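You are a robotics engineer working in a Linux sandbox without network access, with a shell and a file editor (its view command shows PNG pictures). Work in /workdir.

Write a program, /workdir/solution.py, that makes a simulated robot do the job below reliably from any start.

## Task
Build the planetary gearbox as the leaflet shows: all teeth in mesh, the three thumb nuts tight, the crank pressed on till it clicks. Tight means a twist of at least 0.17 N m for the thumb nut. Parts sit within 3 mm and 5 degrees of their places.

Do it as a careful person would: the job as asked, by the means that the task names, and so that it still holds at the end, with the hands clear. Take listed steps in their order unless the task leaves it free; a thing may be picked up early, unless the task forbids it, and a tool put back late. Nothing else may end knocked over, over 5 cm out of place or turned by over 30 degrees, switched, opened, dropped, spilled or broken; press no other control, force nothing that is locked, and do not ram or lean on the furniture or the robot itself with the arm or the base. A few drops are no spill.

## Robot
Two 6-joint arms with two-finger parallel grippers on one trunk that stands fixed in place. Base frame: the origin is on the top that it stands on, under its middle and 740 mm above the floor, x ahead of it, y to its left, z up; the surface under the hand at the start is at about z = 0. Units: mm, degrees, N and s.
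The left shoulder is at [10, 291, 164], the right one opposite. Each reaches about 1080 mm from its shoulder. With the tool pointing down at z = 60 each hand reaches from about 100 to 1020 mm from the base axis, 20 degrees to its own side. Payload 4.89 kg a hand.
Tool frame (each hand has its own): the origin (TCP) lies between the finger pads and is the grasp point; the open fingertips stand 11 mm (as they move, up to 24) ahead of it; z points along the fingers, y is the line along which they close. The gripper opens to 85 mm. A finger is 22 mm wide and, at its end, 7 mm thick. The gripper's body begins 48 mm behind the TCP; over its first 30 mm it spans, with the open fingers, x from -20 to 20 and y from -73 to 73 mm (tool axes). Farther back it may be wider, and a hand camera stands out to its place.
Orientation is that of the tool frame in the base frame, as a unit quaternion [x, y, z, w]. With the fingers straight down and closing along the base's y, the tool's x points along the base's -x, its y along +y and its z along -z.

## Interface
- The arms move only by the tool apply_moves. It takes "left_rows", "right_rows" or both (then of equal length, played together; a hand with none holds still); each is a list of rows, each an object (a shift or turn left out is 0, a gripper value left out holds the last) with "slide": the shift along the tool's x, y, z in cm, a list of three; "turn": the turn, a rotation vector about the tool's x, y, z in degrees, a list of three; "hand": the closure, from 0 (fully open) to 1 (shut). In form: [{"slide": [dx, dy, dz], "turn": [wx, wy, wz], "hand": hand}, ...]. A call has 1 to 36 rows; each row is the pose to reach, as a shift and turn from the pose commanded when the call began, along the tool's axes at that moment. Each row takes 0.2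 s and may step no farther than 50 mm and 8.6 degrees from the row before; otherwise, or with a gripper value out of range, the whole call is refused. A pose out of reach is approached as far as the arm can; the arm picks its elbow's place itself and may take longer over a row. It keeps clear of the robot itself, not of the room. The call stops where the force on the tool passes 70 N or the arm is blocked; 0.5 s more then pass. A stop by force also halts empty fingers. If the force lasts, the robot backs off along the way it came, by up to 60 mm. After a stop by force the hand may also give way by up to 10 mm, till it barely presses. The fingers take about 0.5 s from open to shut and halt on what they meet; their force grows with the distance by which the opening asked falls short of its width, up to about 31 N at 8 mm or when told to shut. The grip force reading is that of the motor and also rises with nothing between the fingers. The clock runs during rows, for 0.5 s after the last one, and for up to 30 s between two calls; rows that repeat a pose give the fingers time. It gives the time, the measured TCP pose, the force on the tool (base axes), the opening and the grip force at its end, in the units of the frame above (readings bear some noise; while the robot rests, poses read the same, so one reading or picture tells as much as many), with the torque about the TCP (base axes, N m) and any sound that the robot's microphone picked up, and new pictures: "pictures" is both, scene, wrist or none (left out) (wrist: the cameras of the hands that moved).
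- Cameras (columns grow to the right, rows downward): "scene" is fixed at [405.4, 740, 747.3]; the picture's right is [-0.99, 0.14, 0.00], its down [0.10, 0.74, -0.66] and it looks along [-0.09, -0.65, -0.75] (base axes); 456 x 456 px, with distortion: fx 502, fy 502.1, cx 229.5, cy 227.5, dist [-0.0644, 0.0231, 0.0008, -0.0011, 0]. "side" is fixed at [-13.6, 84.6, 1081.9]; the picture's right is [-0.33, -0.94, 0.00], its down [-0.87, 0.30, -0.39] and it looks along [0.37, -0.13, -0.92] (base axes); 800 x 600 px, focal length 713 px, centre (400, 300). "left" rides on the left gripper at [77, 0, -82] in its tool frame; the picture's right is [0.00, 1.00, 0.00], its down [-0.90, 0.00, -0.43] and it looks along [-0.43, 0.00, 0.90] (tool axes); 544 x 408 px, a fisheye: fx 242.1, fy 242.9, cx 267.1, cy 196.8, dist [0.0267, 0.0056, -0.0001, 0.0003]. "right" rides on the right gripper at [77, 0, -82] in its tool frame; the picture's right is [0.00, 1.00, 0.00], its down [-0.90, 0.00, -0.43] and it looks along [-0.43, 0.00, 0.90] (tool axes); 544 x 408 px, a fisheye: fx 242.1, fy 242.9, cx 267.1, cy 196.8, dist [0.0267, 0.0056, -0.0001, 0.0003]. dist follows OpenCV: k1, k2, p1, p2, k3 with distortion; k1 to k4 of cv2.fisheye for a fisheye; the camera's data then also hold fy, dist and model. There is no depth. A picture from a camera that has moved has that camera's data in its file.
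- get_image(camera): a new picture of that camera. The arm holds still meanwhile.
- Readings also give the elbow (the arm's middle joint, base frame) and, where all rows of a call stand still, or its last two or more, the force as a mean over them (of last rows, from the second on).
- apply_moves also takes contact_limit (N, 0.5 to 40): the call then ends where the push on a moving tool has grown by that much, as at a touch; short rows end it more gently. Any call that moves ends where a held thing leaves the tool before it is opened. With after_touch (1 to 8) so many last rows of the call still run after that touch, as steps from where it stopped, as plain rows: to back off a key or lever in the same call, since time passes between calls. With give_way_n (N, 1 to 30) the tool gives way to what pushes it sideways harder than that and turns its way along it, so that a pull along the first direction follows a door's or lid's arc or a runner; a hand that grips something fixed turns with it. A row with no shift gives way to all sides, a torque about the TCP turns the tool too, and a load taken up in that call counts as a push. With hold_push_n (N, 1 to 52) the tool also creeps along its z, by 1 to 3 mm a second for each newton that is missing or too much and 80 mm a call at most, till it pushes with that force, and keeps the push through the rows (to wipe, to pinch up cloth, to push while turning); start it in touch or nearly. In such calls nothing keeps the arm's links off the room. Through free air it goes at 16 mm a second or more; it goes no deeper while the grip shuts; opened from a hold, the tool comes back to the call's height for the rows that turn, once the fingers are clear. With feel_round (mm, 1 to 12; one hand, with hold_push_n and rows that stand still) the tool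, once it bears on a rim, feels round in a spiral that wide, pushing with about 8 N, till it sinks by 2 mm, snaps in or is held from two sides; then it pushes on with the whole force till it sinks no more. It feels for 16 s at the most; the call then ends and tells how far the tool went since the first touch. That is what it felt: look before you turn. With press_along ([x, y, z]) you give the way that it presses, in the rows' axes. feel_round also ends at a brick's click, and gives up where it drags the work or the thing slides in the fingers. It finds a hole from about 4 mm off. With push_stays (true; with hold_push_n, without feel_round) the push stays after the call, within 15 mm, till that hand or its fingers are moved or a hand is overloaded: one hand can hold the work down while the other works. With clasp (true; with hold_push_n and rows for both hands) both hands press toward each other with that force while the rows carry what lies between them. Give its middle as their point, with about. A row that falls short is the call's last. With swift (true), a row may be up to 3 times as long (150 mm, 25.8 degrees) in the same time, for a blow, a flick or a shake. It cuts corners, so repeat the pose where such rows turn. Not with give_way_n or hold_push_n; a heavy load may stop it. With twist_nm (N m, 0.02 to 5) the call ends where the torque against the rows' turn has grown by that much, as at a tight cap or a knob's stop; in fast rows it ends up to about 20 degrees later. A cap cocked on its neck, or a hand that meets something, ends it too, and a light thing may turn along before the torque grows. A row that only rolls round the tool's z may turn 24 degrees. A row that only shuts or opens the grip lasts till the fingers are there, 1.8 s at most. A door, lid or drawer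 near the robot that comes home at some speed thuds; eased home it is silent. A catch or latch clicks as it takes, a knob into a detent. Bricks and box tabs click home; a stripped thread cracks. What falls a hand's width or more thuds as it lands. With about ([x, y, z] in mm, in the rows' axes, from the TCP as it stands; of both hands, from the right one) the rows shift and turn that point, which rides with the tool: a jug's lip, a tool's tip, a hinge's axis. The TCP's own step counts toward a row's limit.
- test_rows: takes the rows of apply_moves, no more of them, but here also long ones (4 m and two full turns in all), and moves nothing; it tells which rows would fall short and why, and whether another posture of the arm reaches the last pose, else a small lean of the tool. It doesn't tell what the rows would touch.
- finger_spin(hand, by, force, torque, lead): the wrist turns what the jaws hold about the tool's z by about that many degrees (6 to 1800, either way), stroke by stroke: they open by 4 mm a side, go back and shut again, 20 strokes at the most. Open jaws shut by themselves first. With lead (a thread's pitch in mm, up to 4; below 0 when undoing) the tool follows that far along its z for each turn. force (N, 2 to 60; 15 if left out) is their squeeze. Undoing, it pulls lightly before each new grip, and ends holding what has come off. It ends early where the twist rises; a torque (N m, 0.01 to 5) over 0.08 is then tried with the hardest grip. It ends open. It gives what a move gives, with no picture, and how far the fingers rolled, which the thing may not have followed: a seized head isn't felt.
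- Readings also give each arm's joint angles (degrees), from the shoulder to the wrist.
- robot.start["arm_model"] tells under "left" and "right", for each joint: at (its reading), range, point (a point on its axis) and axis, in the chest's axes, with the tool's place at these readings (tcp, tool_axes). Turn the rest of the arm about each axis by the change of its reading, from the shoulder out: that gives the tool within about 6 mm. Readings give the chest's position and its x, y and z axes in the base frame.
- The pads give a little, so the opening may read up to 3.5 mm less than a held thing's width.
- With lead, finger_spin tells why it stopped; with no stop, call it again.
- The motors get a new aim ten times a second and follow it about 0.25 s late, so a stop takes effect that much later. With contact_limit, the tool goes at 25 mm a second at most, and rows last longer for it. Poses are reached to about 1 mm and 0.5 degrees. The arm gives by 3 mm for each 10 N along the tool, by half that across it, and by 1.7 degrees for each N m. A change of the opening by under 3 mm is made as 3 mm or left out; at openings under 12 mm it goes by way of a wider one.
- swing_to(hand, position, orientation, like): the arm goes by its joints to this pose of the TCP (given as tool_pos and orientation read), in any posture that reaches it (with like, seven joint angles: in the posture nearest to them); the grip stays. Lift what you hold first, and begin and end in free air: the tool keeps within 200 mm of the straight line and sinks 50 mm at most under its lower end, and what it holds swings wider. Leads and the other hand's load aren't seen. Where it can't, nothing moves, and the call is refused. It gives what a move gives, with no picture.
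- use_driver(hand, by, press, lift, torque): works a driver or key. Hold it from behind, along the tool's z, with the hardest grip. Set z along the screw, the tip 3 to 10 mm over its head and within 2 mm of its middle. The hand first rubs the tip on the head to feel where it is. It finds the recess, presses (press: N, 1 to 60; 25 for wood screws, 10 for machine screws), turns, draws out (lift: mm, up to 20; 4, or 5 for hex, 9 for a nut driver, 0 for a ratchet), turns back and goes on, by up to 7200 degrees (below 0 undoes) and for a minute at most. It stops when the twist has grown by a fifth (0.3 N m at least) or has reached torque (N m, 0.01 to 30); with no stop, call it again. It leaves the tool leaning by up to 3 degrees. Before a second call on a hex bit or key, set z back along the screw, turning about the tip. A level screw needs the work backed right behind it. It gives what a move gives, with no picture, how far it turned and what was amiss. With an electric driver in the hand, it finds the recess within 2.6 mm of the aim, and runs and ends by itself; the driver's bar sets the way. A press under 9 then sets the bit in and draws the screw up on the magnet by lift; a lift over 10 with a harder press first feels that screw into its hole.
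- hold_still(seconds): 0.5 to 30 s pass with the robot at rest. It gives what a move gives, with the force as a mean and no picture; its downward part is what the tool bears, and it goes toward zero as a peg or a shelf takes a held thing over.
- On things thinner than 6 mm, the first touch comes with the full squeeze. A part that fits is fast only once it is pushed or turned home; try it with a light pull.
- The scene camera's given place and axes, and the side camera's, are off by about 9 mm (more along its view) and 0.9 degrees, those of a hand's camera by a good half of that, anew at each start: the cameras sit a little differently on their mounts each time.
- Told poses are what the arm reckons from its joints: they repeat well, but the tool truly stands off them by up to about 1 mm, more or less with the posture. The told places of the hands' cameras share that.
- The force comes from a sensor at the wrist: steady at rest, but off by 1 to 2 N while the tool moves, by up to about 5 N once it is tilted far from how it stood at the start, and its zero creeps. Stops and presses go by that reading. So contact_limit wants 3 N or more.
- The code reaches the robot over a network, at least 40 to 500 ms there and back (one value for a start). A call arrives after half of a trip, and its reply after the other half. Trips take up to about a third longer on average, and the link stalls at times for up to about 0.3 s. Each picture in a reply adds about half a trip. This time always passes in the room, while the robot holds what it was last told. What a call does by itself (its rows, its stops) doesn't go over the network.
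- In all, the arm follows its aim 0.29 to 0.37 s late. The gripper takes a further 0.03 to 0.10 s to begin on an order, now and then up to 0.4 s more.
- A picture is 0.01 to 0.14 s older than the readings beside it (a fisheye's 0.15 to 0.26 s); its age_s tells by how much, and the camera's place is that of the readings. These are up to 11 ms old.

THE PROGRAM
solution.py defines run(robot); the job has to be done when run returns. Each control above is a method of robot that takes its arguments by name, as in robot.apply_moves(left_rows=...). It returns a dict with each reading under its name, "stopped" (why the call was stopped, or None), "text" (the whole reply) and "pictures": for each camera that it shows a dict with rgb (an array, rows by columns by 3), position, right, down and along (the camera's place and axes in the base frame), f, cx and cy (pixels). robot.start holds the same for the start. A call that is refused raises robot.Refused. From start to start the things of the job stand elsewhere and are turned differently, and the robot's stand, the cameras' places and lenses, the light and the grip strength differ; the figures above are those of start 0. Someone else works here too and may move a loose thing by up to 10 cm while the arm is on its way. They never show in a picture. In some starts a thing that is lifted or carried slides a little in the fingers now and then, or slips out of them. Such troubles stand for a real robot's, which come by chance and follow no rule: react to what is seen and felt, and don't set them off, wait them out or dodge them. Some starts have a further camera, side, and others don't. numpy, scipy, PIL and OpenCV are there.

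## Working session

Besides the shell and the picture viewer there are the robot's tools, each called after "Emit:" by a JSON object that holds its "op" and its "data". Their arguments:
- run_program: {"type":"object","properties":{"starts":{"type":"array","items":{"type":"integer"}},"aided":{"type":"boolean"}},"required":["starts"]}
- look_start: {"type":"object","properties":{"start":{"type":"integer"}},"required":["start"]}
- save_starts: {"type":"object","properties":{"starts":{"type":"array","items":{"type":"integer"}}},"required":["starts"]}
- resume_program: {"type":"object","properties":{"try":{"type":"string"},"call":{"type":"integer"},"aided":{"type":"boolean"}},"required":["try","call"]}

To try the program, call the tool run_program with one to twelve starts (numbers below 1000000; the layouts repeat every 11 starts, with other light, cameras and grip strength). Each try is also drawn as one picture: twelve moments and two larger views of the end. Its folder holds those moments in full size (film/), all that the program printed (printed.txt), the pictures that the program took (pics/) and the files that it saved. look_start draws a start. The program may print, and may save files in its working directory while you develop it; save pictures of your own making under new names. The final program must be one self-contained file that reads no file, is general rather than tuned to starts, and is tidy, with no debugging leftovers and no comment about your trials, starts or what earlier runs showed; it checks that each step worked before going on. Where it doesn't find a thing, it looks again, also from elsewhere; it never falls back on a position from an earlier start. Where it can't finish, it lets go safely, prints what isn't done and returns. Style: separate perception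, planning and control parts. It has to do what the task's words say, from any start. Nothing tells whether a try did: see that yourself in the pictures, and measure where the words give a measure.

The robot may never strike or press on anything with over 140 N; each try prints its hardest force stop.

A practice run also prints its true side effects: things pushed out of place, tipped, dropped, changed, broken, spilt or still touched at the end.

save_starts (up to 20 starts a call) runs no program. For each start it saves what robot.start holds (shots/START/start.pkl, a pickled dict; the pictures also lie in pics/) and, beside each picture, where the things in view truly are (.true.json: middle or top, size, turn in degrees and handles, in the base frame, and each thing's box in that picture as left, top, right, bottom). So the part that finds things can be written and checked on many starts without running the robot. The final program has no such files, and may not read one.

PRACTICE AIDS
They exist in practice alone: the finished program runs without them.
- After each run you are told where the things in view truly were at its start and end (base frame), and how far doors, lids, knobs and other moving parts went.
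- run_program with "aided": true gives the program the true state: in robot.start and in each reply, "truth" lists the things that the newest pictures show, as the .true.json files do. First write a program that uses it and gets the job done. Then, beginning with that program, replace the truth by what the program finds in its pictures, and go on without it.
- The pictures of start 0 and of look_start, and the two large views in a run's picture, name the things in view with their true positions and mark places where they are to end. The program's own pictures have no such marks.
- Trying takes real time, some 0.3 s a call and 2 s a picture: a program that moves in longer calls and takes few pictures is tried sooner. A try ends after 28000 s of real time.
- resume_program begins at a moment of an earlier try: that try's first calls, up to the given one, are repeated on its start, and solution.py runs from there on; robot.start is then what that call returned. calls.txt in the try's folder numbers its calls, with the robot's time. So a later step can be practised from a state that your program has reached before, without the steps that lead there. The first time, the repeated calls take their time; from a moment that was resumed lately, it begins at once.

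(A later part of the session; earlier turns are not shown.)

```bash
cd /workdir; cat dev/src/c_perception.py
```

```text
# ======================================================================================================
# Perception
# ======================================================================================================

@dataclass
class Mount:
    """How a hand camera sits on its tool."""
    told: np.ndarray                                                    # in the tool's frame, as the robot tells it
    offset: np.ndarray = field(default_factory=lambda: np.zeros(3))     # of told camera places from told tool places
    correction: np.ndarray = field(default_factory=lambda: np.eye(4))   # from the told camera to the true one


def camera_pose(picture):
    result = pose(picture['position'])
    axes = np.stack([picture['right'], picture['down'], picture['along']], 1)
    result[:3, :3] = Rotation.from_matrix(axes).as_matrix()
    return result


def sample(image, pixels):
    """Interpolated values of an image at pixels of any shape (..., 2)."""
    flat = np.asarray(pixels, np.float32).reshape(-1, 2)
    padded = np.resize(flat, (len(flat) // 256 + 1, 256, 2))
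    values = cv2.remap(image, padded, None, cv2.INTER_LINEAR, borderMode=cv2.BORDER_CONSTANT)
    return values.reshape(-1, *image.shape[2:])[:len(flat)].reshape(*pixels.shape[:-1], *image.shape[2:])


class View:
    """One picture of a hand's fisheye camera, scaled so that the bare table is white with a brightness of 1."""

    def __init__(self, picture, mount, reading, opening, screens):
        self.mount, self.opening = mount, opening
        self.reading = reading      # the tool pose last read
        self.screens = screens      # balls that stand for the robot's links
        self.stated = camera_pose(picture)
        self.focal = np.array([picture['f'], picture.get('fy', picture['f'])])
        self.middle = np.array([picture['cx'], picture['cy']])
        self.distortion = np.array(picture['dist'], float)[:4]
        rgb = np.asarray(picture['rgb'], np.float32)
        self.free = self._free_pixels(rgb)
        self.image = rgb / self._table_colour(rgb[self.free > 0][::7])
        self.hue, self.saturation, self.value = cv2.split(
            cv2.cvtColor(cv2.GaussianBlur(self.image, (0, 0), 0.7), cv2.COLOR_RGB2HSV))
        self._likeness = {}

    @property
    def told(self):
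        return shifted(self.stated, -self.mount.offset)

    @property
    def tool(self):
        return self.told @ inverse(self.mount.told)

    @property
    def camera(self):
        return self.told @ self.mount.correction

    @property
    def eye(self):
        return self.camera[:3, 3]

    def from_tool(self):
        """The same picture with the tool's frame in place of the base frame."""
        view = copy.copy(self)
        view.stated = shifted(self.mount.told, self.mount.offset)
        return view

    def _free_pixels(self, rgb):
        """Mask of the pixels that lie inside the lens's circle and do not show the gripper."""
        height, width = rgb.shape[:2]
        pixels = np.stack(np.meshgrid(np.arange(0, width, 2), np.arange(0, height, 2)), -1) + 0.5
        to_tool = inverse(self.tool)
        rays = (self.rays(pixels) @ to_tool[:3, :3].T).reshape(-1, 3).astype(np.float32)
        free = np.linalg.norm((pixels - self.middle) / self.focal, axis=-1).ravel() < 1.1
        for low, high in gripper_boxes(self.opening):
            near, far = box_crossing(transform(to_tool, self.eye).astype(np.float32), rays, low - 0.7, high + 0.7)
            free &= near >= far
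        mask = cv2.resize(free.reshape(pixels.shape[:2]).astype(np.float32), (width, height),
                          interpolation=cv2.INTER_NEAREST)
        return cv2.erode(mask, np.ones((3, 3)), borderValue=0)

    @staticmethod
    def _table_colour(colours):
        value = colours.max(1)
        grey = (value - colours.min(1) < 0.27 * value) & (value > 0.6 * np.percentile(value, 85))
        return np.median(colours[grey] if grey.sum() > 50 else colours, 0) + 1.0

    def _bend(self, angle):
        return 1.0 + np.polyval([*self.distortion[::-1], 0.0], angle * angle)

    def lens(self, points):
        """Pixels of points given in the camera's frame."""
        off_axis = np.hypot(points[..., 0], points[..., 1]) + 1e-9
        angle = np.arctan2(off_axis, points[..., 2])
        return self.middle + self.focal * points[..., :2] * (angle * self._bend(angle) / off_axis)[..., None]

    def project(self, points):
        return self.lens(transform(inverse(self.camera), points))

    def rays(self, pixels):
        bent = (pixels - self.middle) / self.focal
        size = np.linalg.norm(bent, axis=-1) + 1e-9
        angle = size
        for _ in range(4):
            angle = size / self._bend(angle)
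        local = np.concatenate([bent * (np.sin(angle) / size)[..., None], np.cos(angle)[..., None]], -1)
        return local @ self.camera[:3, :3].T

    def on_level(self, pixels, z):
        """Where the rays through these pixels meet a level plane."""
        rays = self.rays(np.asarray(pixels, float))
        return self.eye + rays * ((z - self.eye[2]) / np.minimum(rays[..., 2], -1e-3))[..., None]

    def sees(self, points):
        return sample(self.free, self.project(points)) > 0.99

    def pixels_per_mm(self, point):
        return self.focal[0] / np.linalg.norm(point - self.eye)

    def likeness(self, colour):
        """Map of how much each pixel looks like a part of this colour, from 0 to 1."""
        if colour not in self._likeness:
            self._likeness[colour] = self._compute_likeness(colour).astype(np.float32)
        return self._likeness[colour]

    def _compute_likeness(self, colour):
        vivid = ramp(self.saturation, 0.2, 0.42) * ramp(self.saturation * self.value, 0.04, 0.1)
        if colour == 'table':
            return ramp(self.saturation, 0.3, 0.2) * ramp(self.value, 0.4, 0.55)
        if colour == 'paper':
            return ramp(self.saturation, 0.3, 0.2) * ramp(self.value, 0.9, 1.4)
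        if colour == 'dark':
            return ramp(self.value, 0.62, 0.4) * (1 - ramp(self.saturation * self.value, 0.14, 0.24))
        if colour == 'black':
            return ramp(self.value / self._background(), 0.75, 0.5) * (1 - ramp(self.saturation * self.value, 0.1, 0.18))
        if colour == 'white':
            return ramp(self.value / self._background(), 1.06, 1.18) * (1 - vivid)
        if colour == 'steel':
            smooth = cv2.medianBlur(np.clip(self.image * 140, 0, 255).astype(np.uint8), 35) / 140.0
            return ramp(np.linalg.norm(self.image - smooth, axis=2), 0.05, 0.25)
        return vivid * ramp(np.abs(wrap(self.hue - colour)), 17.0, 9.0)

    def _background(self):
        """Brightness of the table round each pixel."""
        table_like = (self.free > 0) & (self.saturation < 0.2) & (self.value > 0.5)
        small = (np.where(table_like, np.minimum(self.value, 1.8), 1.0)[::4, ::4] * 140).astype(np.uint8)
        return cv2.resize(cv2.medianBlur(small, 27), self.value.shape[::-1]).astype(np.float32) / 140.0

    def edge_feature(self, colour, crease):
        """Map that is higher on the inner side of a part's edge than on the outer side."""
        if colour in ('dark', 'black'):
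            return 1.0 / (self.value + 0.1)
        if colour == 'white':
            return (self.value * (1.0 - self.saturation) + 0.05) ** 2
        return (self.likeness(colour) * self.value if crease else self.likeness(colour)) + 0.2


# ---- Fitting a model's edges to pictures -------------------------------------------------------------

@dataclass
class Edges:
    """Points on a model (in its frame) with the pixels where the picture shows them."""
    view: View
    points: np.ndarray
    pixels: np.ndarray
    normals: np.ndarray
    sought: int

    def misfit(self, model_to_camera):
        return ((self.view.lens(transform(model_to_camera, self.points)) - self.pixels) * self.normals).sum(1)


@dataclass
class Fit:
    pose: np.ndarray
    support: float      # share of the model's visible edge points that lie on an edge of the picture
    count: int          # number of those points


def depths(thing, view, pixels):
    to_thing = inverse(thing.pose)
    return thing.kind.solid.hit(transform(to_thing, view.eye), view.rays(pixels) @ to_thing[:3, :3].T)


def visible_edges(thing, view, others, with_creases):
    """The model's edge points that the view should show: points, pixels, outward normals, crease or outline."""
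    solid = thing.kind.solid
    eye = transform(inverse(thing.pose), view.eye)
    to_eye, sides = eye[:2] - solid.points[:, :2], solid.corners
    facing = [sides[:, k] * to_eye[:, 1] - sides[:, k + 1] * to_eye[:, 0] for k in (0, 2)]
    index = np.flatnonzero(facing[0] * facing[1] <= 0)
    pixels = view.project(transform(thing.pose, solid.points[index]))
    tangents = view.project(transform(thing.pose, solid.points[index] + 0.2 * solid.along[index])) - pixels
    distance = np.linalg.norm(solid.points[index] - eye, axis=1)
    normals = unit(tangents)[:, ::-1] * (1, -1)
    keep = np.linalg.norm(tangents, axis=1) > 0.06 * view.focal[0] / distance
    keep &= np.minimum(sample(view.free, pixels + 2 * normals), sample(view.free, pixels - 2 * normals)) > 0.99
    index, pixels, normals, distance = index[keep], pixels[keep], normals[keep], distance[keep]

    ahead, behind = (depths(thing, view, pixels + side * normals) for side in (0.7, -0.7))
    outline = np.isfinite(ahead) != np.isfinite(behind)
    outward = np.where(np.isfinite(ahead), -1.0, 1.0)
    crease = np.zeros(len(index), bool)
    if with_creases:
        to_local = thing.pose[:3, :3]
        sunk = [solid.points[index, 2] - eye[2] - np.minimum(depths(thing, view, pixels + side * normals), 1e4)
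                * (view.rays(pixels + side * normals) @ to_local)[:, 2] for side in (2.0, -2.0)]
        level = [np.abs(drop) < 0.55 for drop in sunk]
        crease = solid.on_top[index] & ~outline & ((level[0] & (sunk[1] > 0.7)) | (level[1] & (sunk[0] > 0.7)))
        outward = np.where(crease, np.where(level[0], -1.0, 1.0), outward)
    keep = outline | crease
    index, pixels, distance, crease = index[keep], pixels[keep], distance[keep], crease[keep]
    normals = (normals * outward[:, None])[keep]

    keep = np.isfinite(depths(thing, view, pixels - 2.5 * normals))
    keep &= crease | np.isinf(depths(thing, view, pixels + 3.0 * normals))
    for other in others:
        for side in (-2.5, 2.5):
            depth = depths(other, view, pixels + side * normals)
            keep &= np.isinf(depth) if other.kind.colour == thing.kind.colour else depth > distance - 1.0
    return solid.points[index[keep]], pixels[keep], normals[keep], crease[keep]


def find_edges(thing, view, reach, others=()):
    """Searches across each of the model's edges, `reach` pixels either way, for that edge in the picture."""
    points, pixels, normals, crease = visible_edges(thing, view, others, thing.kind.creases and reach <= 4)
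    if not len(points):
        return Edges(view, points, pixels, normals, 0)
    offsets = np.arange(-reach - 2.5, reach + 2.51, 0.5)
    lines = pixels[:, None] + offsets[None, :, None] * normals[:, None]
    colours = sample(view.image, lines)
    slope = ndimage.gaussian_filter1d(np.linalg.norm(colours[:, 2:] - colours[:, :-2], axis=2), 1.0, axis=1)[:, 3:-3]
    feature = sample(view.edge_feature(thing.kind.colour, False), lines)
    if crease.any():
        feature[crease] = sample(view.edge_feature(thing.kind.colour, True), lines[crease])
    drop = (1.0 - feature[:, 8:] / np.maximum(feature[:, :-8], 1e-3))[:, 1:-1]
    free = sample(view.free, lines)
    offsets = offsets[5:-5]
    before, here, after = slope[:, :-2], slope[:, 1:-1], slope[:, 2:]
    usable = (here >= before) & (here > after) & (drop > 0.15) & (np.minimum(free[:, 9:-1], free[:, 1:-9]) > 0.5)
    score = usable * drop * np.sqrt(here) * (1.0 - 0.3 * (offsets / reach) ** 2)
    best = np.arange(len(points)), score.argmax(1)
    peak = offsets[best[1]] + 0.25 * (before - after)[best] / np.minimum((before - 2 * here + after)[best], -1e-6)
    found = score[best] > 0
    return Edges(view, points[found], (pixels + peak[:, None] * normals)[found], normals[found], len(points))


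def nudged(frame, change, pivot):
    """The pose shifted by change[:3] and turned by change[3:6] about the point `pivot` of its own frame."""
    return shifted(turned_about(frame, transform(frame, pivot), change[3:6]), change[:3])


def refine(kinds, start, views, spread, others=(), reaches=(6, 3, 2, 2), expected=None):
    """Fits the pose shared by rigidly joined models. `spread` tells how far the three shifts and three turns may
    plausibly lie from the expected pose."""
    expected = start if expected is None else expected
    pivot = kinds[0].solid.skin.mean(0) * UP
    change = np.zeros(7)
    change[:3] = transform(start, pivot) - transform(expected, pivot)
    change[3:6] = turn_of(start @ inverse(expected))
    spread = np.array([*spread, 0.3])       # the last unknown is how far blur moves all edges outward
    found = []

    def misfits(values):
        placed = nudged(expected, values, pivot)
        return [edges.misfit(to_camera @ placed) + values[6] for edges, to_camera in found]

    def residuals(values, softness):
        weighted = [np.sign(misfit) * np.sqrt(np.log1p((misfit / softness) ** 2)) * softness
                    / (0.8 * np.sqrt(max(len(misfit), 150) / 150)) for misfit in misfits(values)]
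        return np.concatenate(weighted + [values / spread])

    for reach in reaches:
        placed = nudged(expected, change, pivot)
        found = [(find_edges(Thing(kind, placed), view, reach, others), inverse(view.camera))
                 for view in views for kind in kinds]
        change = least_squares(residuals, change, args=(0.3 * reach,), x_scale=np.minimum(spread, 1), max_nfev=8).x
    count = sum(int((np.abs(misfit) < 1.0).sum()) for misfit in misfits(change))
    return Fit(nudged(expected, change, pivot), count / max(1, sum(edges.sought for edges, _ in found)), count)


def align(mount, views):
    """Splits the step from the tool's told place to the camera's into a part that turns with the tool and one that
    does not; the views have to be turned in different ways."""
    turns = np.vstack([np.c_[view.reading[:3, :3], np.eye(3)] for view in views] + [0.2 * np.eye(6)[3:]])
    steps = np.concatenate([(view.stated - view.reading)[:3, 3] for view in views] + [np.zeros(3)])
    mount.told[:3, 3], mount.offset = np.linalg.lstsq(turns, steps, rcond=None)[0].reshape(2, 3)


def calibrate(mount, views, plate):
    """Finds the mount's correction from views of the base plate. Returns the plate's fit."""
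    values = np.zeros(8)
    spread = np.array([8.0, 8.0, 15.0, 1.0, 1.0, 1.0, 50.0, 50.0])
    found = []

    def misfits(trial):
        correction, placed = pose(trial[:3], trial[3:6]), shifted(plate, (*trial[6:], 0))
        return np.concatenate([edges.misfit(inverse(edges.view.told @ correction) @ placed) for edges in found])
< truncated lines 301-329 >
...er = cv2.minMaxLoc(cv2.matchTemplate(window, shape, cv2.TM_CCORR))
    moved = view.on_level(view.project(centre) + np.array(corner) - margin, centre[2])
    return score / scale ** 2, shifted(guess, moved - centre)


@cache
def fallen_poses(kind):
    """The ways other than upright in which a part can lie on the table: its centre of mass is lowest in them."""
    solid = kind.solid
    rows, columns = np.nonzero(solid.heights > 0)
    tops = solid.heights[rows, columns]
    mass_centre = np.average(np.c_[solid.low[:2] + np.c_[columns, rows] * solid.CELL, (tops + solid.low[2]) / 2],
                             axis=0, weights=tops - solid.low[2])
    spins, tips = np.meshgrid(np.arange(0.0, max(kind.period, 1), 3.0), np.arange(45.0, 180.1, 3.0), indexing='ij')
    turns = Rotation.from_euler('zx', np.c_[spins.ravel(), tips.ravel()], degrees=True)
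    ups = turns.inv().apply(UP)
    lows = (ups @ solid.points[::2].T).min(1)
    heights = (ups @ mass_centre - lows).reshape(spins.shape)
    stable = (heights <= ndimage.minimum_filter(heights, 7, mode=('wrap', 'nearest'))) & (heights < 32.0) & (tips > 45.0)
    ways = []
    for index in sorted(np.flatnonzero(stable), key=lambda index: heights.flat[index]):
        if all(ups[index] @ way[2, :3] < 0.97 for way in ways) and not (kind.reversible and ups[index, 2] < -0.9):
            ways.append(pose((0, 0, -lows[index]), turns[index].as_rotvec(degrees=True)))
    return ways


def locate_lying(kind, way, period, near, views, radius, others):
    """Best fit of a part that lies in a given way, which looks the same after a turn by `period`."""
    matches = []
    for yaw in np.arange(0, max(period, 1), 5.0 if period < 360 else 10.0):
        guess = upright(0, 0, 0, yaw) @ way
        guess = shifted(guess, (np.asarray(near) - Thing(kind, guess).centre) * (1, 1, 0))
        matches.append(match_silhouette(kind, guess, views[0], radius))
    matches.sort(key=lambda match: -match[0])
    fits = [Fit(matches[0][1], 0.0, 0)]
    for score, guess in matches[:3]:
        if score > 0.3 * kind.area[0] and score > 0.8 * matches[0][0]:
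            guess = match_silhouette(kind, guess, views[0], 4.0)[1]
            fits.append(refine([kind], guess, views, (20, 20, 0.8, 0.01, 0.01, 20), others))
    return max(fits, key=lambda fit: fit.support)


def locate(kind, near, views, ways, radius=25.0, others=()):
    """Best fit of a part that lies in one of these ways within `radius` of a point; the first view is the best."""
    return max((locate_lying(kind, way, kind.period if abs(way[2, 2]) > 0.99 else 360, near, views, radius, others)
                for way in ways), key=lambda fit: fit.support)


def usual_poses(kind):
    return [np.eye(4)] + (fallen_poses(kind)[:2] if kind is CRANK else [])


def all_poses(kind):
    return [np.eye(4)] + fallen_poses(kind)


def locate_in_hand(kind, start, view, others):
    """Fit, in the tool's frame, of a held part. It can slide along the pads and swing between them."""
    others = [Thing(other.kind, inverse(view.tool) @ other.pose) for other in others]
    return refine([kind], start, [view.from_tool()], (3, 0.7, 3, 0.7, 5, 1.5), others, (10, 5, 3, 2))


def locate_square(sun, views, others):
    """The sun's teeth look the same after a turn by one tooth; its square end tells which turn is the true one."""
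    def count(turn):
        found = [find_edges(Thing(SUN, sun @ upright(0, 0, 0, turn)), view, 3, others) for view in views]
        return sum(((np.abs(edges.misfit(inverse(edges.view.camera) @ sun @ upright(0, 0, 0, turn))) < 1.3)
                    & (edges.points[:, 2] > SQUARE_FOOT)).sum() for edges in found)

    note('square', [count(turn) for turn in (0.0, 30.0, -30.0)])
    return sun @ upright(0, 0, 0, max((0.0, TOOTH_PITCH, -TOOTH_PITCH), key=count))


def locate_studs(plate, views, others=()):
    """The base's pose, given where its plate is: tries every turn and fits the best one."""
    turns = np.arange(-60.0, 60.0, 1.0)
    axis = (STUD_PLACES[:, None] + np.linspace(40.0, 56.0, 6)[:, None] * UP).reshape(-1, 3)
    points = np.array([transform(plate @ upright(0, 0, 0, turn), axis) for turn in turns])
    score = sum(sample(view.likeness('steel') * view.free, view.project(points)).sum(1) for view in views)
    best = turns[ndimage.gaussian_filter1d(score, 1.0, mode='wrap').argmax()]
    return refine([BASE, STUDS], plate @ upright(0, 0, 0, best), views, (5, 5, 0.8, 0.01, 0.01, 5), others, (4, 3, 2))


# ---- Searching the table -----------------------------------------------------------------------------

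@dataclass
class Sighting:
    place: np.ndarray
    weight: float
    view: View


def in_sight(eye, point, balls):
    """Whether the line from the eye to the point passes clear of all the balls."""
    ray = np.asarray(point) - eye
    share = np.clip((balls[:, :3] - eye) @ ray / (ray @ ray), 0.0, 1.0)
    return bool(np.all(np.linalg.norm(eye + share[:, None] * ray - balls[:, :3], axis=1) > balls[:, 3]))


def sightings(kind, view):
    """Patches of the part's colour and size that have bare table round them."""
    mask = ((view.likeness(kind.colour) > 0.5) & (view.free > 0)).astype(np.uint8)
    count, labels, stats, centres = cv2.connectedComponentsWithStats(cv2.morphologyEx(mask, cv2.MORPH_CLOSE, np.ones((3, 3))))
    for label in np.flatnonzero(stats[1:, cv2.CC_STAT_AREA] > 15) + 1:
        place = view.on_level(centres[label], kind.solid.skin[:, 2].mean())
        scale = view.pixels_per_mm(place)
        steepness = unit(view.eye - place)[2]
        area = stats[label, cv2.CC_STAT_AREA] / scale ** 2
        if steepness < 0.55 or not kind.area[0] * steepness < area < kind.area[1]:
            continue
        distance = cv2.distanceTransform((labels != label).astype(np.uint8), cv2.DIST_L2, 3)
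        margin = (distance > 2.5) & (distance < 4.5 + 5.0 * scale)
        bare = (view.likeness('table') * view.free)[margin].mean()
        darkness = np.median(view.value[labels == label]) / max(np.median(view.value[margin]), 0.1)
        if bare > 0.6 and (kind.colour != 'black' or darkness < 0.6) and in_sight(view.eye, place, view.screens):
            weight = view.likeness(kind.colour)[labels == label].mean() * bare ** 2 * scale * steepness
            yield Sighting(place, weight * min(1.0, area / (1.5 * kind.area[0])), view)


def grouped(found, radius=30.0):
    """Sightings of the same place, with the best sighting and the best group first."""
    groups = []
    for sighting in sorted(found, key=lambda sighting: -sighting.weight):
        group = next((group for group in groups if flat_distance(group[0].place, sighting.place) < radius), None)
        groups.append([sighting]) if group is None else group.append(sighting)
    return sorted(groups, key=lambda group: -sum(sighting.weight for sighting in group))


def leaflet_points(across, up):
    """Points on the leaflet's face in its own frame; `up` runs from 0 at its lower edge to 1 at its top."""
    across, up = np.broadcast_arrays(across, up)
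    return np.stack([up * LEAFLET_DEPTH, across, up * LEAFLET_HEIGHT], -1)


def locate_leaflet(views):
    """The pose at which the leaflet's lower and side edges best part paper from what is round it."""
    cell, ups = 4.0, np.array([0.0, 0.12, 0.24, 0.36, 0.48])
    xs, ys = np.arange(200.0, 1000.0, cell), np.arange(-700.0, 700.0, cell)
    maps = []
    for up in ups:
        points = np.stack(np.broadcast_arrays(xs[:, None], ys, up * LEAFLET_HEIGHT), -1)
        total, weight = 0.0, 0.05
        for view in views:
            pixels = view.project(points)
            trust = sample(view.free, pixels) * (300.0 / np.linalg.norm(points - view.eye, axis=-1)) ** 3
            total, weight = total + trust * sample(view.likeness('paper'), pixels), weight + trust
        maps.append(total / weight)
    half = LEAFLET_WIDTH / 2
    edge = [(0, (0, y), (1, 0)) for y in np.linspace(-half + 10, half - 10, 12)]
    edge += [(k, (ups[k] * LEAFLET_DEPTH + 8, side * half), (0, -side)) for k in range(len(ups)) for side in (-1, 1)]

    def contrast(turn):
        total = 0.0
        for level, point, inward in edge:
            inner, outer = (transform(upright(0, 0, 0, turn), (*np.add(point, depth * np.array(inward)), 0))[:2] / cell
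                            for depth in (5.0, -5.0))
            inside, outside = (np.roll(maps[level], -np.round(shift).astype(int), (0, 1)) for shift in (inner, outer))
            total = total + np.clip(inside - outside, -0.2, 0.3) + 0.1 * inside
        return total

    turns = np.arange(-25.0, 25.1, 1.0)
    scores = np.array([contrast(turn) for turn in turns])[:, :-40, 70:-70]
    turn, row, column = np.unravel_index(scores.argmax(), scores.shape)
    return Fit(upright(xs[row], ys[column + 70], 0, turns[turn]), float(scores.max()) / (0.4 * len(edge)), len(edge))


def leaflet_balls(leaflet):
    """The leaflet's face and the foot behind it."""
    across = np.linspace(-LEAFLET_WIDTH / 2, LEAFLET_WIDTH / 2, 30)[:, None]
    face = leaflet_points(across, np.linspace(0.0, 1.0, 22))
    foot = leaflet_points(across, np.linspace(0.0, LEAFLET_FOOT / LEAFLET_DEPTH, 12)) * (1, 1, 0)
    return balls_at(transform(leaflet, np.concatenate([face, foot], 1)), 11.0)


class Scene:
    """What is known of where the things are."""

    def __init__(self, leaflet):
        self.leaflet = leaflet_balls(leaflet)
        self.base = None
        self.parts = []

    def loose(self, kind):
        return [part for part in self.parts if part.kind is kind and not part.mounted]

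    def mounted(self, kind=None):
        return [part for part in self.parts if part.mounted and kind in (None, part.kind)]

    def gearbox(self):
        return [Thing(BASE, self.base), Thing(STUDS, self.base), *self.mounted()] if self.base is not None else []

    def things(self):
        return self.gearbox() + [part for part in self.parts if not part.mounted]

    def move_base(self, base):
        for part in self.mounted():
            part.pose = base @ inverse(self.base) @ part.pose
        self.base = base

    def track(self, views, load=None):
        """Follows the gearbox, which slides easily on the table, and the parts that can turn in it. Returns
        whether the views show it near where it was."""
        held = [Thing(load.kind, view.tool @ load.pose) for view in views if load]

        def fitted(kinds, start, shift, turn, reaches):
            others = [part for part in self.mounted() if part.kind not in kinds] + held
            fit = refine(kinds, start, views, (shift, shift, 0.5, 0.01, 0.01, turn), others, reaches)
            note('   ', kinds[0].name, show(fit.pose), round(fit.support, 2), fit.count, 'moved', (fit.pose - start)[:3, 3])
            return upright(*fit.pose[:2, 3], start[2, 3], yaw_of(fit.pose)) if fit.support > 0.5 and fit.count > 40 else None

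        wide, narrow = (10, 5, 3, 2), (4, 3, 2)
        for ring in self.mounted(RING):
            placed = fitted([RING], ring.pose, 10.0, 5.0, wide)
            if placed is None:
                return False
            self.move_base(placed @ inverse(ring.pose) @ self.base)
        if not self.mounted(SPACER):
            placed = fitted([BASE, STUDS], self.base, 10.0, 3.0, narrow if self.mounted() else wide)
            if placed is None:
                return bool(self.mounted())
            self.base = placed
        for part in self.mounted(CARRIER) + ([] if self.mounted(BRIDGE) else self.mounted(SUN)):
            placed = fitted([part.kind], part.pose, 1.0, 4.0, narrow)
            part.pose = part.pose if placed is None else placed
        return True

    def find_gearbox(self, view):
        """Looks for the gearbox in a wide circle round where it was."""
        kind, start = (RING, self.mounted(RING)[0].pose) if self.mounted() else (BASE, self.base)
        fit = locate_lying(kind, pose((0, 0, start[2, 3])), kind.period, start[:3, 3], [view], 130.0, ())
        placed = fit.pose if self.mounted() else locate_studs(fit.pose, [view]).pose
        note('find gearbox', show(placed), fit.support)
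        if fit.support > 0.4:
            turn = wrap(yaw_of(placed) - yaw_of(start), STUDS.period)
            self.move_base(upright(*placed[:2, 3], start[2, 3], yaw_of(start) + turn) @ inverse(start) @ self.base)

    def find(self, kind, views):
        """Groups of sightings of this kind of part on the open table, the surest first."""
        others = [thing for thing in self.things() if thing.kind is not kind or thing.mounted]
        taken = np.vstack([thing.points[:, :2] for thing in others] + [self.leaflet[:, :2]])
        found = [sighting for view in views for sighting in sightings(kind, view)
                 if in_sight(view.eye, sighting.place, self.leaflet)
                 and np.linalg.norm(taken - sighting.place[:2], axis=1).min() > 11.0]
        return [group for group in grouped(found) if sum(sighting.weight for sighting in group) > 0.45]

    def missing(self, kind):
        return kind.count - len(self.mounted(kind)) - len(self.loose(kind))

    def update(self, views):
        """Notes the loose parts that the views show, and forgets those whose places they show to be bare.
        Returns the parts that were not known before."""
        new = []
        for kind in LOOSE_KINDS:
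            unseen = self.loose(kind)
            for group in self.find(kind, views)[:kind.count - len(self.mounted(kind))]:
                part = min(unseen, key=lambda part: flat_distance(part.centre, group[0].place), default=None)
                if part is not None and flat_distance(part.centre, group[0].place) < 14.0:
                    unseen.remove(part)
                    continue
                fit = locate(kind, group[0].place, [group[0].view], usual_poses(kind))
                note('new', kind.name, show(fit.pose), round(fit.support, 2), self.missing(kind))
                if self.missing(kind) > 0 or (fit.support > 0.6 and all(
                        flat_distance(part.centre, Thing(kind, fit.pose).centre) > 10.0 for part in self.loose(kind))):
                    new.append(Thing(kind, fit.pose))
                    self.parts.append(new[-1])
            for part in unseen:
                if any(self._bare(part, view) for view in views):
                    note('gone', kind.name, show(part.pose))
                    self.parts.remove(part)
        return new

    def _bare(self, part, view):
        """Whether the view shows the part's place from near by, with nothing of its colour there."""
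        pixels = view.project(part.points)
        return bool(view.sees(part.points).all() and view.pixels_per_mm(part.centre) > 0.55
                    and in_sight(view.eye, part.centre, np.vstack([view.screens, self.leaflet]))
                    and sample(view.likeness(part.kind.colour), pixels).mean() < 0.1
                    and sample(view.likeness('table'), pixels).mean() > 0.8)
```

```bash
cd /workdir; sed -n 295,335p dev/src/c_perception.py; cat dev/src/d_planning.py
```

```text
    spread = np.array([8.0, 8.0, 15.0, 1.0, 1.0, 1.0, 50.0, 50.0])
    found = []

    def misfits(trial):
        correction, placed = pose(trial[:3], trial[3:6]), shifted(plate, (*trial[6:], 0))
        return np.concatenate([edges.misfit(inverse(edges.view.told @ correction) @ placed) for edges in found])

    for reach in (36, 18, 8, 4, 2, 2):
        found = [find_edges(Thing(BASE, shifted(plate, (*values[6:], 0))), view, reach) for view in views]
        values = least_squares(lambda trial: np.r_[misfits(trial), trial / spread], values,
                               loss='soft_l1', f_scale=0.1 * reach, max_nfev=20).x
        mount.correction = pose(values[:3], values[3:6])
    count = int((np.abs(misfits(values)) < 1.0).sum())
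    return Fit(shifted(plate, (*values[6:], 0)), count / max(1, sum(edges.sought for edges in found)), count)


# ---- Finding a part's pose without a close guess ----------------------------------------------------

def match_silhouette(kind, guess, view, radius):
    """Slides the model's silhouette up to `radius` mm over the part's colour. Returns the score and the pose."""
    points = transform(guess, kind.solid.skin)
    centre = points.mean(0)
    scale = view.pixels_per_mm(centre)
    pixels = np.round(view.project(points)).astype(int)
    margin = int(radius * scale) + 2
    low, high = pixels.min(0) - 3, pixels.max(0) + 4
    if (high - low).max() > 900 or not view.sees(points[::20]).any():
        return -np.inf, guess
    shape = np.zeros((high - low)[::-1], np.float32)
    shape[pixels[:, 1] - low[1], pixels[:, 0] - low[0]] = 1.0
    shape = cv2.morphologyEx(shape, cv2.MORPH_CLOSE, np.ones((int(1.5 * scale) + 2,) * 2), borderValue=0)
    likeness = view.likeness(kind.colour)
    evidence = (likeness - (1.0 - likeness) * np.maximum(view.likeness('table'), 0.3)) * view.free
    window = cv2.warpAffine(evidence, np.c_[np.eye(2), margin - low], tuple(int(n) for n in high - low + 2 * margin))
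    _, score, _, corner = cv2.minMaxLoc(cv2.matchTemplate(window, shape, cv2.TM_CCORR))
    moved = view.on_level(view.project(centre) + np.array(corner) - margin, centre[2])
    return score / scale ** 2, shifted(guess, moved - centre)


@cache
def fallen_poses(kind):


# ======================================================================================================
# Planning
# ======================================================================================================

class Chain:
    """Kinematics of one arm with its elbow up. The left arm is the mirror image of the right one."""

    def __init__(self, model, chest):
        points, axes = np.array(model['point']) + chest, np.array(model['axis'])
        self.side = float(np.sign(points[0, 1]))
        self.mirror = np.diag([1.0, -self.side, 1.0, 1.0])
        self.foot = points[0]
        self.upper, self.fore = (np.linalg.norm(np.cross(points[b] - points[a], axes[1])) for a, b in ((1, 3), (3, 4)))
        self.offset = abs((points[5] - points[0]) @ axes[1])
        self.wrist = abs((points[6] - points[5]) @ axes[5])
        self.hand = abs((np.array(model['tcp']) + chest - points[5]) @ axes[6])
        self.limits = np.delete(np.array(model['range'], float), 2, 0) + (1.5, -1.5)
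        self.limits[4] = 25.0, 155.0        # away from the wrist's singular postures

    def _frames(self, joints):
        steps = [pose(transform(self.mirror, self.foot), (0, 0, joints[0])),
                 pose((0, self.offset, 0), (0, joints[1], 0)),
                 pose((0, 0, self.upper), (0, joints[2], 0)),
                 pose((0, 0, self.fore), (0, -joints[3], 0)),
                 pose((self.wrist, 0, 0), (90.0 - joints[4], 0, 0)),
                 pose((0, 0, -self.hand), (0, 180, 0)) @ pose(turn=(0, 0, joints[5]))]
        return [self.mirror @ frame @ self.mirror for frame in itertools.accumulate(steps, np.matmul)]

    def tool(self, joints):
        return self._frames(joints)[-1]

    def joints(self, tool):
        """Joint angles that give this tool pose, or None."""
        tool = self.mirror @ tool @ self.mirror
        along = tool[:3, 2]
        wrist = tool[:3, 3] - self.hand * along - transform(self.mirror, self.foot)
        radius = np.hypot(wrist[0], wrist[1])
        if radius < self.offset + 10.0:
            return None
        swing = bearing(wrist) - np.degrees(np.arcsin(self.offset / radius))
        ahead, across = heading(swing), heading(swing + 90.0)
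        link = unit(np.cross(along, across))
        out, up = (wrist - self.wrist * link) @ ahead, (wrist - self.wrist * link)[2]
        cosine = (out ** 2 + up ** 2 - self.upper ** 2 - self.fore ** 2) / (2 * self.upper * self.fore)
        if abs(cosine) > 0.97:
            return None
        elbow = np.arccos(cosine)
        shoulder = np.arctan2(out, up) - np.arctan2(self.fore * np.sin(elbow), self.upper + self.fore * cosine)
        joints = np.degrees([0.0, shoulder, elbow, shoulder + elbow + np.arctan2(link[2], link @ ahead),
                             np.arccos(along @ across), np.arctan2(link @ tool[:3, 1], -link @ tool[:3, 0])])
        joints[0], joints[3] = wrap(swing), wrap(joints[3] - 100.0) + 100.0
        return joints if np.all((self.limits[:, 0] < joints) & (joints < self.limits[:, 1])) else None

    def balls(self, joints):
        """The links as balls: those from the pedestal to the elbow, and those from there to the wrist."""
        turret, upper, fore, first, second, _ = self._frames(joints)
        inward = -self.side
        near = [beads(turret, (0, 0, 30 - self.foot[2]), (0, 0, 40 - self.foot[2]), 76),
                beads(turret, (0, 0, -70), (0, 0, 15), 60), beads(turret, (0, 0, 0), (0, inward * 155, 0), 60),
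                beads(upper, (0, 0, 0), (0, 0, self.upper), 50), beads(fore, (0, -inward * 130, 0), (0, 15 * inward, 0), 57)]
        far = [beads(fore, (0, -inward * 127, 200), (0, -inward * 127, self.fore), 39),
               beads(first, (0, -inward * 145, 0), (0, 0, 0), 40), beads(first, (-10, 0, 0), (self.wrist, 0, 0), 40),
               beads(second, (0, 0, 20), (0, 0, -100), 40)]
        return np.vstack(near), np.vstack(far)


# ---- Keeping clear -----------------------------------------------------------------------------------

CAMERA_AND_PLUG = np.array([((38.0, -17.0, -126.0), (100.0, 17.0, -75.0)), ((-56.0, -25.0, -122.0), (-38.0, 25.0, -77.0))])
CAMERA_PLACE = np.array([77.0, 0.0, -82.0])
TRUNK = beads(np.eye(4), (0, 0, 0), (0, 0, 350), 38)
HOVER = 45.0                # height over a grip from which the hand goes straight down
CORNERS = np.array(list(itertools.product((0, 1), repeat=3)))


def hand_boxes(opening):
    return np.concatenate([gripper_boxes(opening), CAMERA_AND_PLUG])


def lowest(boxes, frame):
    return transform(frame, boxes[:, CORNERS, np.arange(3)])[..., 2].min()


def box_gap(boxes, frame, balls):
    """Least distance between boxes given in a frame and balls."""
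    balls = balls[np.linalg.norm(balls[:, :3] - frame[:3, 3], axis=1) < 220.0 + balls[:, 3]]
    points = transform(inverse(frame), balls[:, :3])
    outside = np.maximum(boxes[:, None, 0] - points, points - boxes[:, None, 1])
    distance = np.linalg.norm(np.maximum(outside, 0.0), axis=2) + np.minimum(outside.max(2), 0.0)
    return (distance - balls[:, 3]).min(initial=np.inf)


def ball_gap(these, those):
    return (cdist(these[:, :3], those[:, :3]) - these[:, 3, None] - those[:, 3]).min(initial=np.inf)


def line(start, end, step=40.0, turn_step=8.0):
    """Poses from after `start` to `end` on a straight line."""
    shift, turn = end[:3, 3] - start[:3, 3], turn_of(end @ inverse(start))
    count = int(np.ceil(max(np.linalg.norm(shift) / step, np.linalg.norm(turn) / turn_step, 0.5)))
    return [shifted(turned_about(start, start[:3, 3], share * turn), share * shift)
            for share in np.arange(1, count + 1) / count]


def nearest_on_path(path, tool):
    poses = path[:1] + [step for a, b in zip(path, path[1:]) for step in line(a, b, 0.1, 0.1)]
    return min(poses, key=lambda step: np.linalg.norm((step - tool)[:3, 3]) + np.linalg.norm(turn_of(step @ inverse(tool))))


def sweep(chain, start, end):
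    """Poses from after `start` to `end`, with all joints moving evenly; None if either is out of reach."""
    first, last = chain.joints(start), chain.joints(end)
    if first is None or last is None:
        return None
    poses = [chain.tool(joints) for joints in np.linspace(first, last, 13)]
    longest = max(len(line(a, b, 3.0, 0.6)) for a, b in zip(poses, poses[1:]))
    return [chain.tool(joints) for joints in np.linspace(first, last, longest + 1)[1:]]


class Room:
    """What one arm has to keep clear of: the table, the things on it, the other arm and its own links."""

    def __init__(self, chain, things, leaflet, other_arm):
        self.chain, self.leaflet = chain, leaflet
        self.robot = np.vstack([TRUNK, other_arm])
        self.other_arm = other_arm
        self.things = np.vstack([leaflet] + [balls_at(thing.points, 1.0) for thing in things])

    def gap(self, tool, opening, load=None):
        """How far the hand and its load (a thing in the tool's frame) stay from the table and the things.
        Minus infinity where the arm cannot take the pose."""
        joints = self.chain.joints(tool)
        if joints is None:
            return -np.inf
        (near, far), boxes = self.chain.balls(joints), hand_boxes(opening)
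        robot = np.vstack([near, self.robot])
        if (ball_gap(far, near) < 45.0 or ball_gap(near, self.other_arm) < 30.0 or (far[:, 2] - far[:, 3]).min() < 20.0
                or ball_gap(far, np.vstack([self.robot, self.leaflet])) < 25.0 or box_gap(boxes, tool, robot) < 23.0):
            return -np.inf
        gap = min(lowest(boxes, tool), box_gap(boxes, tool, self.things))
        if load is not None:
            box, frame = np.array([(load.kind.solid.low, load.kind.solid.high)]), tool @ load.pose
            gap = min(gap, lowest(box, frame), box_gap(box, frame, self.things),
                      10.0 + (cdist(transform(tool, load.points[::8]), robot[:, :3]) - robot[:, 3]).min())
        return gap

    def allows(self, tool, opening, rise=HOVER):
        """Whether the hand can come straight down to this pose from `rise` above it."""
        return all(self.gap(shifted(tool, share * rise * UP), opening) > least
                   for share, least in ((0.0, 0.4), (1.0, 6.0), (0.5, 1.0), (0.2, 0.4)))

    def allows_spin(self, tool, opening):
        """Whether the wrist can make its strokes of half a turn, clockwise from this pose."""
        poses = [tool @ pose(turn=(0, 0, turn)) for turn in np.arange(0.0, 181.0, 15.0)]
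        return (all(self.gap(step, opening) > 0.4 for step in poses)
                and np.ptp([self.chain.joints(step)[5] for step in poses]) < 181.0)

    def routes(self, start, goal, opening, load=None):
        """Clear paths from start to goal, the lowest first: up, across by the joints, and down."""
        midway = tool_down(self.chain.foot * (1, 1, 0) + (350.0, -100.0 * self.chain.side, 0.0))
        for via, height in itertools.product(([], [midway]), (0.0, 60.0, 90.0, 130.0, 180.0, 250.0, 330.0)):
            stops = [at_height(stop, max(stop[2, 3], height)) for stop in (start, *via, goal)]
            sweeps = [sweep(self.chain, a, b) for a, b in zip(stops, stops[1:])]
            if all(poses is not None for poses in sweeps):
                across = sum(sweeps, [])
                up, down = (line(a, b) if abs(a[2, 3] - b[2, 3]) > 0.1 else []
                            for a, b in ((start, stops[0]), (stops[-1], goal)))
                least = min(12.0, max(0.0, min(self.gap(stop, opening, load) for stop in (stops[0], stops[-1])) - 1.0))
                if (all(self.gap(tool, opening, load) > least for tool in across)
                        and all(self.gap(tool, opening, load) > 0.0 for tool in up + down)):
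                    yield up + across + down

    def viewpoints(self, point, yaw, distance, opening, load=None, slant=5.0):
        """Tool poses from which the camera sees the point from about this distance, the fittest first.
        `slant` is how far toward the fingers the line of sight should lie from the tool's z."""
        options = itertools.product(np.arange(-180.0, 180.0, 30.0), (0.0, -20.0, -40.0, 20.0),
                                    (0.0, 12.0, 24.0, -15.0), (1.0, 1.25, 1.6))
        for turn, lean, more, farther in sorted(options, key=lambda option: np.abs(option) @ (0.01, 0.06, 0.04, 2.5)):
            angle = np.radians(slant + more)
            tool = tool_down((0, 0, 0), yaw + turn, lean)
            sight = farther * distance * tool[:3, :3] @ (-np.sin(angle), 0.0, np.cos(angle))
            tool = shifted(tool, point - sight - tool[:3, :3] @ CAMERA_PLACE)
            if slant + more < 31.0 and self.gap(tool, opening, load) > 10.0:
                screens = np.vstack([self.chain.balls(self.chain.joints(tool))[0], self.other_arm, self.leaflet])
                if in_sight(point - sight, point - 0.2 * sight, screens + (0, 0, 0, 15.0)):
                    yield tool


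# ---- Grips -------------------------------------------------------------------------------------------

@dataclass
class Handle:
    """A place to grip a part: an upright line midway between the pads, and the yaws that the tool may have there."""
    place: np.ndarray
    bottom: float
    top: float
    width: float
    yaws: tuple
    for_mounting: bool = True


ALL_ROUND = tuple(np.arange(0.0, 360.0, 15.0))
CENTRE = np.zeros(3)
HANDLES = {
    RING: [Handle(57.25 * heading(stud + offset), 3.0, 20.0, 12.0, (stud + offset - 90.0, stud + offset + 90.0))
           for stud in STUD_ANGLES for offset in (35.0, 45.0, 55.0, 65.0, 75.0, 85.0)],
    CARRIER: [Handle(30.0 * heading(angle), 1.5, 8.0, 20.0, (angle,)) for angle in PIN_ANGLES]
    + [Handle(30.0 * heading(angle), 1.5, 8.0, 20.0, (angle + 180.0,), False) for angle in PIN_ANGLES]
    + [Handle(place, 10.0, 27.0, 10.0, ALL_ROUND[::2], False) for place in PIN_PLACES],
    PLANET: [Handle(CENTRE, 13.5, 24.0, 20.0, ALL_ROUND)],
    SUN: [Handle(CENTRE, 25.0, 41.0, 18.0, ALL_ROUND)],
    SPACER: [Handle(CENTRE, 2.0, 15.0, 15.0, ALL_ROUND)],
    BRIDGE: [Handle(CENTRE, 6.5, 14.0, 31.0, ALL_ROUND)]
    + [Handle(35.0 * heading(angle), 1.5, 5.0, 17.5, (angle, angle + 180.0), False) for angle in STUD_ANGLES],
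    NUT: [Handle(CENTRE, 3.0, 13.0, 23.5, ALL_ROUND)],
    CRANK: [Handle(CENTRE, 2.0, 12.0, 24.0, (0.0, 180.0)),
            Handle(np.array([37.8, 0.0, 0.0]), 16.0, 36.0, 14.0, ALL_ROUND, False)],
}


@dataclass
class Grip:
    tool: np.ndarray        # in the part's frame
    width: float
    cost: float

    @property
    def opening(self):
        return self.width + 12.0


def grip_at(handle, yaw, lean=0.0, sideways=0.0, depth=None):
    """The grip that has the handle's middle `depth` behind the fingertips and `sideways` off the pads' middle."""
    full_depth = (handle.top - handle.bottom) / 2
    depth = full_depth if depth is None else min(depth, full_depth)
    middle = handle.place + (handle.bottom + full_depth) * UP
    tool = tool_down(middle, yaw, lean) @ pose((-sideways, 0, depth - fingertip_reach(handle.width)))
    return Grip(tool, handle.width, abs(sideways) / 8.0 + (full_depth - depth) / 8.0)


def mounting_grips(kind):
    return [grip_at(handle, yaw) for handle in HANDLES[kind] if handle.for_mounting for yaw in handle.yaws]


def moving_grips(part, way):
    """Grips that fit the part and clear the table both as it lies and as it would lie in the given way."""
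    own = balls_at(part.kind.solid.sparse, 0.0)
    for handle in HANDLES[part.kind]:
        boxes = hand_boxes(handle.width + 2.0)
        for yaw, lean in itertools.product(handle.yaws, np.arange(-180.0, 180.0, 5.0)):
            turn = tool_down((0, 0, 0), yaw, lean)
            ups = [(frame @ turn)[2, :3] for frame in (part.pose, way)]
            if all(abs(up[1]) < 0.2 and -0.72 < up[0] < 0.87 and up[2] < 0 for up in ups):
                options = [grip_at(handle, yaw, lean, sideways, depth)
                           for sideways in (0.0, -3.5, 3.5, -7.0, 7.0) for depth in (None, 4.5, 2.5)]
                for grip in sorted(options, key=lambda grip: grip.cost):
                    if (min(lowest(boxes, frame @ grip.tool) for frame in (part.pose, way)) > 1.2
                            and box_gap(boxes, grip.tool, own) > 0.7):
                        grip.cost += sum((up[0] / 0.6) ** 2 + (up[0] / 0.7) ** 6 + (up[1] / 0.15) ** 2 for up in ups)
                        yield grip
                        break


# ---- Where the parts go ------------------------------------------------------------------------------

SEAT_HEIGHTS = {RING: 10.0, CARRIER: 10.0, PLANET: 18.0, SUN: 18.0, SPACER: 30.0, BRIDGE: 45.0, NUT: 50.0, CRANK: 59.0}


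def vacant(places, parts):
    return [place for place in places if all(flat_distance(place, part.pose[:3, 3]) > 10.0 for part in parts)]


def seats(kind, scene):
    """The poses, all alike, in which the next part of this kind may sit in the gearbox."""
    base, height = scene.base, SEAT_HEIGHTS[kind]
    centre = base[:2, 3]
    if kind in (RING, CARRIER, BRIDGE):
        return [upright(*centre, height, yaw_of(base) + turn) for turn in (0.0, 120.0, 240.0)]
    turns = np.arange(0.0, 360.0, TOOTH_PITCH)
    if kind in (SPACER, NUT):
        place = vacant(transform(base, STUD_PLACES), scene.mounted(kind))[0]
        return [upright(*place[:2], height, turn) for turn in turns]
    if kind is CRANK:
        sun = scene.mounted(SUN)[0].pose
        return [upright(*sun[:2, 3], height, yaw_of(sun) + turn) for turn in turns[::3]]
    # The ring has three times a planet's teeth and the sun as many, which sets their turns by the carrier's.
    ring, carrier = yaw_of(scene.mounted(RING)[0].pose), scene.mounted(CARRIER)[0].pose
    orbit = yaw_of(carrier) + PIN_ANGLES[0] - ring
    if kind is SUN:
        return [upright(*centre, height, ring + TOOTH_PITCH / 2 + 4.0 * orbit + turn) for turn in turns]
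    place = vacant(transform(carrier, PIN_PLACES), scene.mounted(PLANET))[0]
    return [upright(*place[:2], height, ring - 2.0 * orbit + turn) for turn in turns]


def free_places(part, scene):
    """Points on the table before the robot with room all round for the part and the hand, the best first."""
    size = np.linalg.norm(part.kind.solid.sparse - part.kind.solid.skin.mean(0), axis=1).max()
    taken = np.vstack([thing.points[::6, :2] for thing in scene.things() if thing is not part] + [scene.leaflet[:, :2]])
    places = np.array(list(itertools.product(np.arange(160.0, 521.0, 20.0), np.arange(-440.0, 441.0, 20.0))))
    spare = cdist(places, taken).min(1) - size
    cost = np.linalg.norm(places - part.centre[:2], axis=1) / 250.0 - np.minimum(spare, 70.0) / 25.0
    return [places[index] for index in np.argsort(cost) if spare[index] > 22.0]


@dataclass
class Plan:
    hand: str
    grip: Grip
    goal: np.ndarray        # the part's pose when it is let go
    mounts: bool


def strain(chain, tool):
    """How near the arm is to the ends of its range; it does not reach far over to the other arm's side."""
    joints = chain.joints(tool)
    if joints is None or tool[1, 3] * chain.side < -230.0:
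        return np.inf
    return (joints[5] / 150.0) ** 4 + ((joints[2] - 120.0) / 45.0) ** 4


def plan_mounting(part, goals, rooms, tools):
    """The hand, grip and seat by which the upright part goes straight into the gearbox, or None."""
    options = []
    for (hand, room), grip in itertools.product(rooms.items(), mounting_grips(part.kind)):
        pick = part.pose @ grip.tool
        cost = strain(room.chain, pick) + flat_distance(pick[:3, 3], room.chain.foot) / 100.0
        cost += abs(wrap(tool_yaw(pick) - tool_yaw(tools[hand]))) / 90.0
        if cost < np.inf and room.allows(pick, grip.opening):
            options += [(cost + strain(room.chain, goal @ grip.tool) + abs(wrap(yaw_of(goal) - yaw_of(part.pose))) / 180.0,
                         Plan(hand, grip, goal, True)) for goal in goals]
    refused = set()
    for cost, plan in sorted(options, key=lambda option: option[0]):
        room, tool = rooms[plan.hand], plan.goal @ plan.grip.tool
        posture = plan.hand, *np.round(tool[:2, 3]), round(tool_yaw(tool) % 360.0)
        if cost < np.inf and posture not in refused:
            if (room.allows(tool, plan.grip.width + 7.0, 80.0)
                    and (part.kind is not NUT or room.allows_spin(tool, plan.grip.opening))):
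                return plan
            refused.add(posture)
    return None


def plan_moving(part, way, places, rooms, tools, suits):
    """The hand, grip and goal by which the part is put down, lying in the given way, in a pose that `suits`."""
    options = []
    for grip, (hand, room) in itertools.product(moving_grips(part, way), rooms.items()):
        pick = part.pose @ grip.tool
        cost = grip.cost + strain(room.chain, pick) + flat_distance(pick[:3, 3], room.chain.foot) / 150.0
        options.append((cost + abs(wrap(tool_yaw(pick) - tool_yaw(tools[hand]))) / 180.0, hand, grip))
    feasible = (option[1:] for option in sorted(options, key=lambda option: option[0])
                if option[0] < np.inf and rooms[option[1]].allows(part.pose @ option[2].tool, option[2].opening))
    for hand, grip in itertools.islice(feasible, 12):
        room, turn = rooms[hand], tool_yaw(part.pose @ grip.tool) - tool_yaw(way @ grip.tool)
        for place, more in itertools.product(places[:400:2], (0.0, -45.0, 45.0, -90.0, 90.0, -135.0, 135.0)):
            goal = upright(0, 0, 0, turn + more) @ way
            goal = shifted(goal, (*(place - Thing(part.kind, goal).centre[:2]), 0.0))
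            if strain(room.chain, goal @ grip.tool) < 1.0 and room.allows(goal @ grip.tool, grip.opening) and suits(goal):
                return Plan(hand, grip, goal, False)
    return None


def plan_step(part, scene, rooms, tools):
    """How to mount the part, or else how to put it down so that it can be mounted or at least be stood upright."""
    kind, goals = part.kind, seats(part.kind, scene)
    plan = plan_mounting(part, goals, rooms, tools) if tilt_of(part.pose) < 10.0 else None
    if plan is not None:
        return plan
    places = free_places(part, scene)
    plan = plan_moving(part, np.eye(4), places, rooms, tools, lambda goal: plan_mounting(Thing(kind, goal), goals, rooms, tools))
    if plan is not None:
        return plan
    for way in [part.pose, *fallen_poses(kind)]:
        onward = list(moving_grips(Thing(kind, way), np.eye(4)))
        plan = plan or plan_moving(part, way, places, rooms, tools, lambda goal: any(
            strain(room.chain, goal @ grip.tool) < 1.0 and room.allows(goal @ grip.tool, grip.opening + 10.0)
            for grip in onward for room in rooms.values()))
    return plan
```

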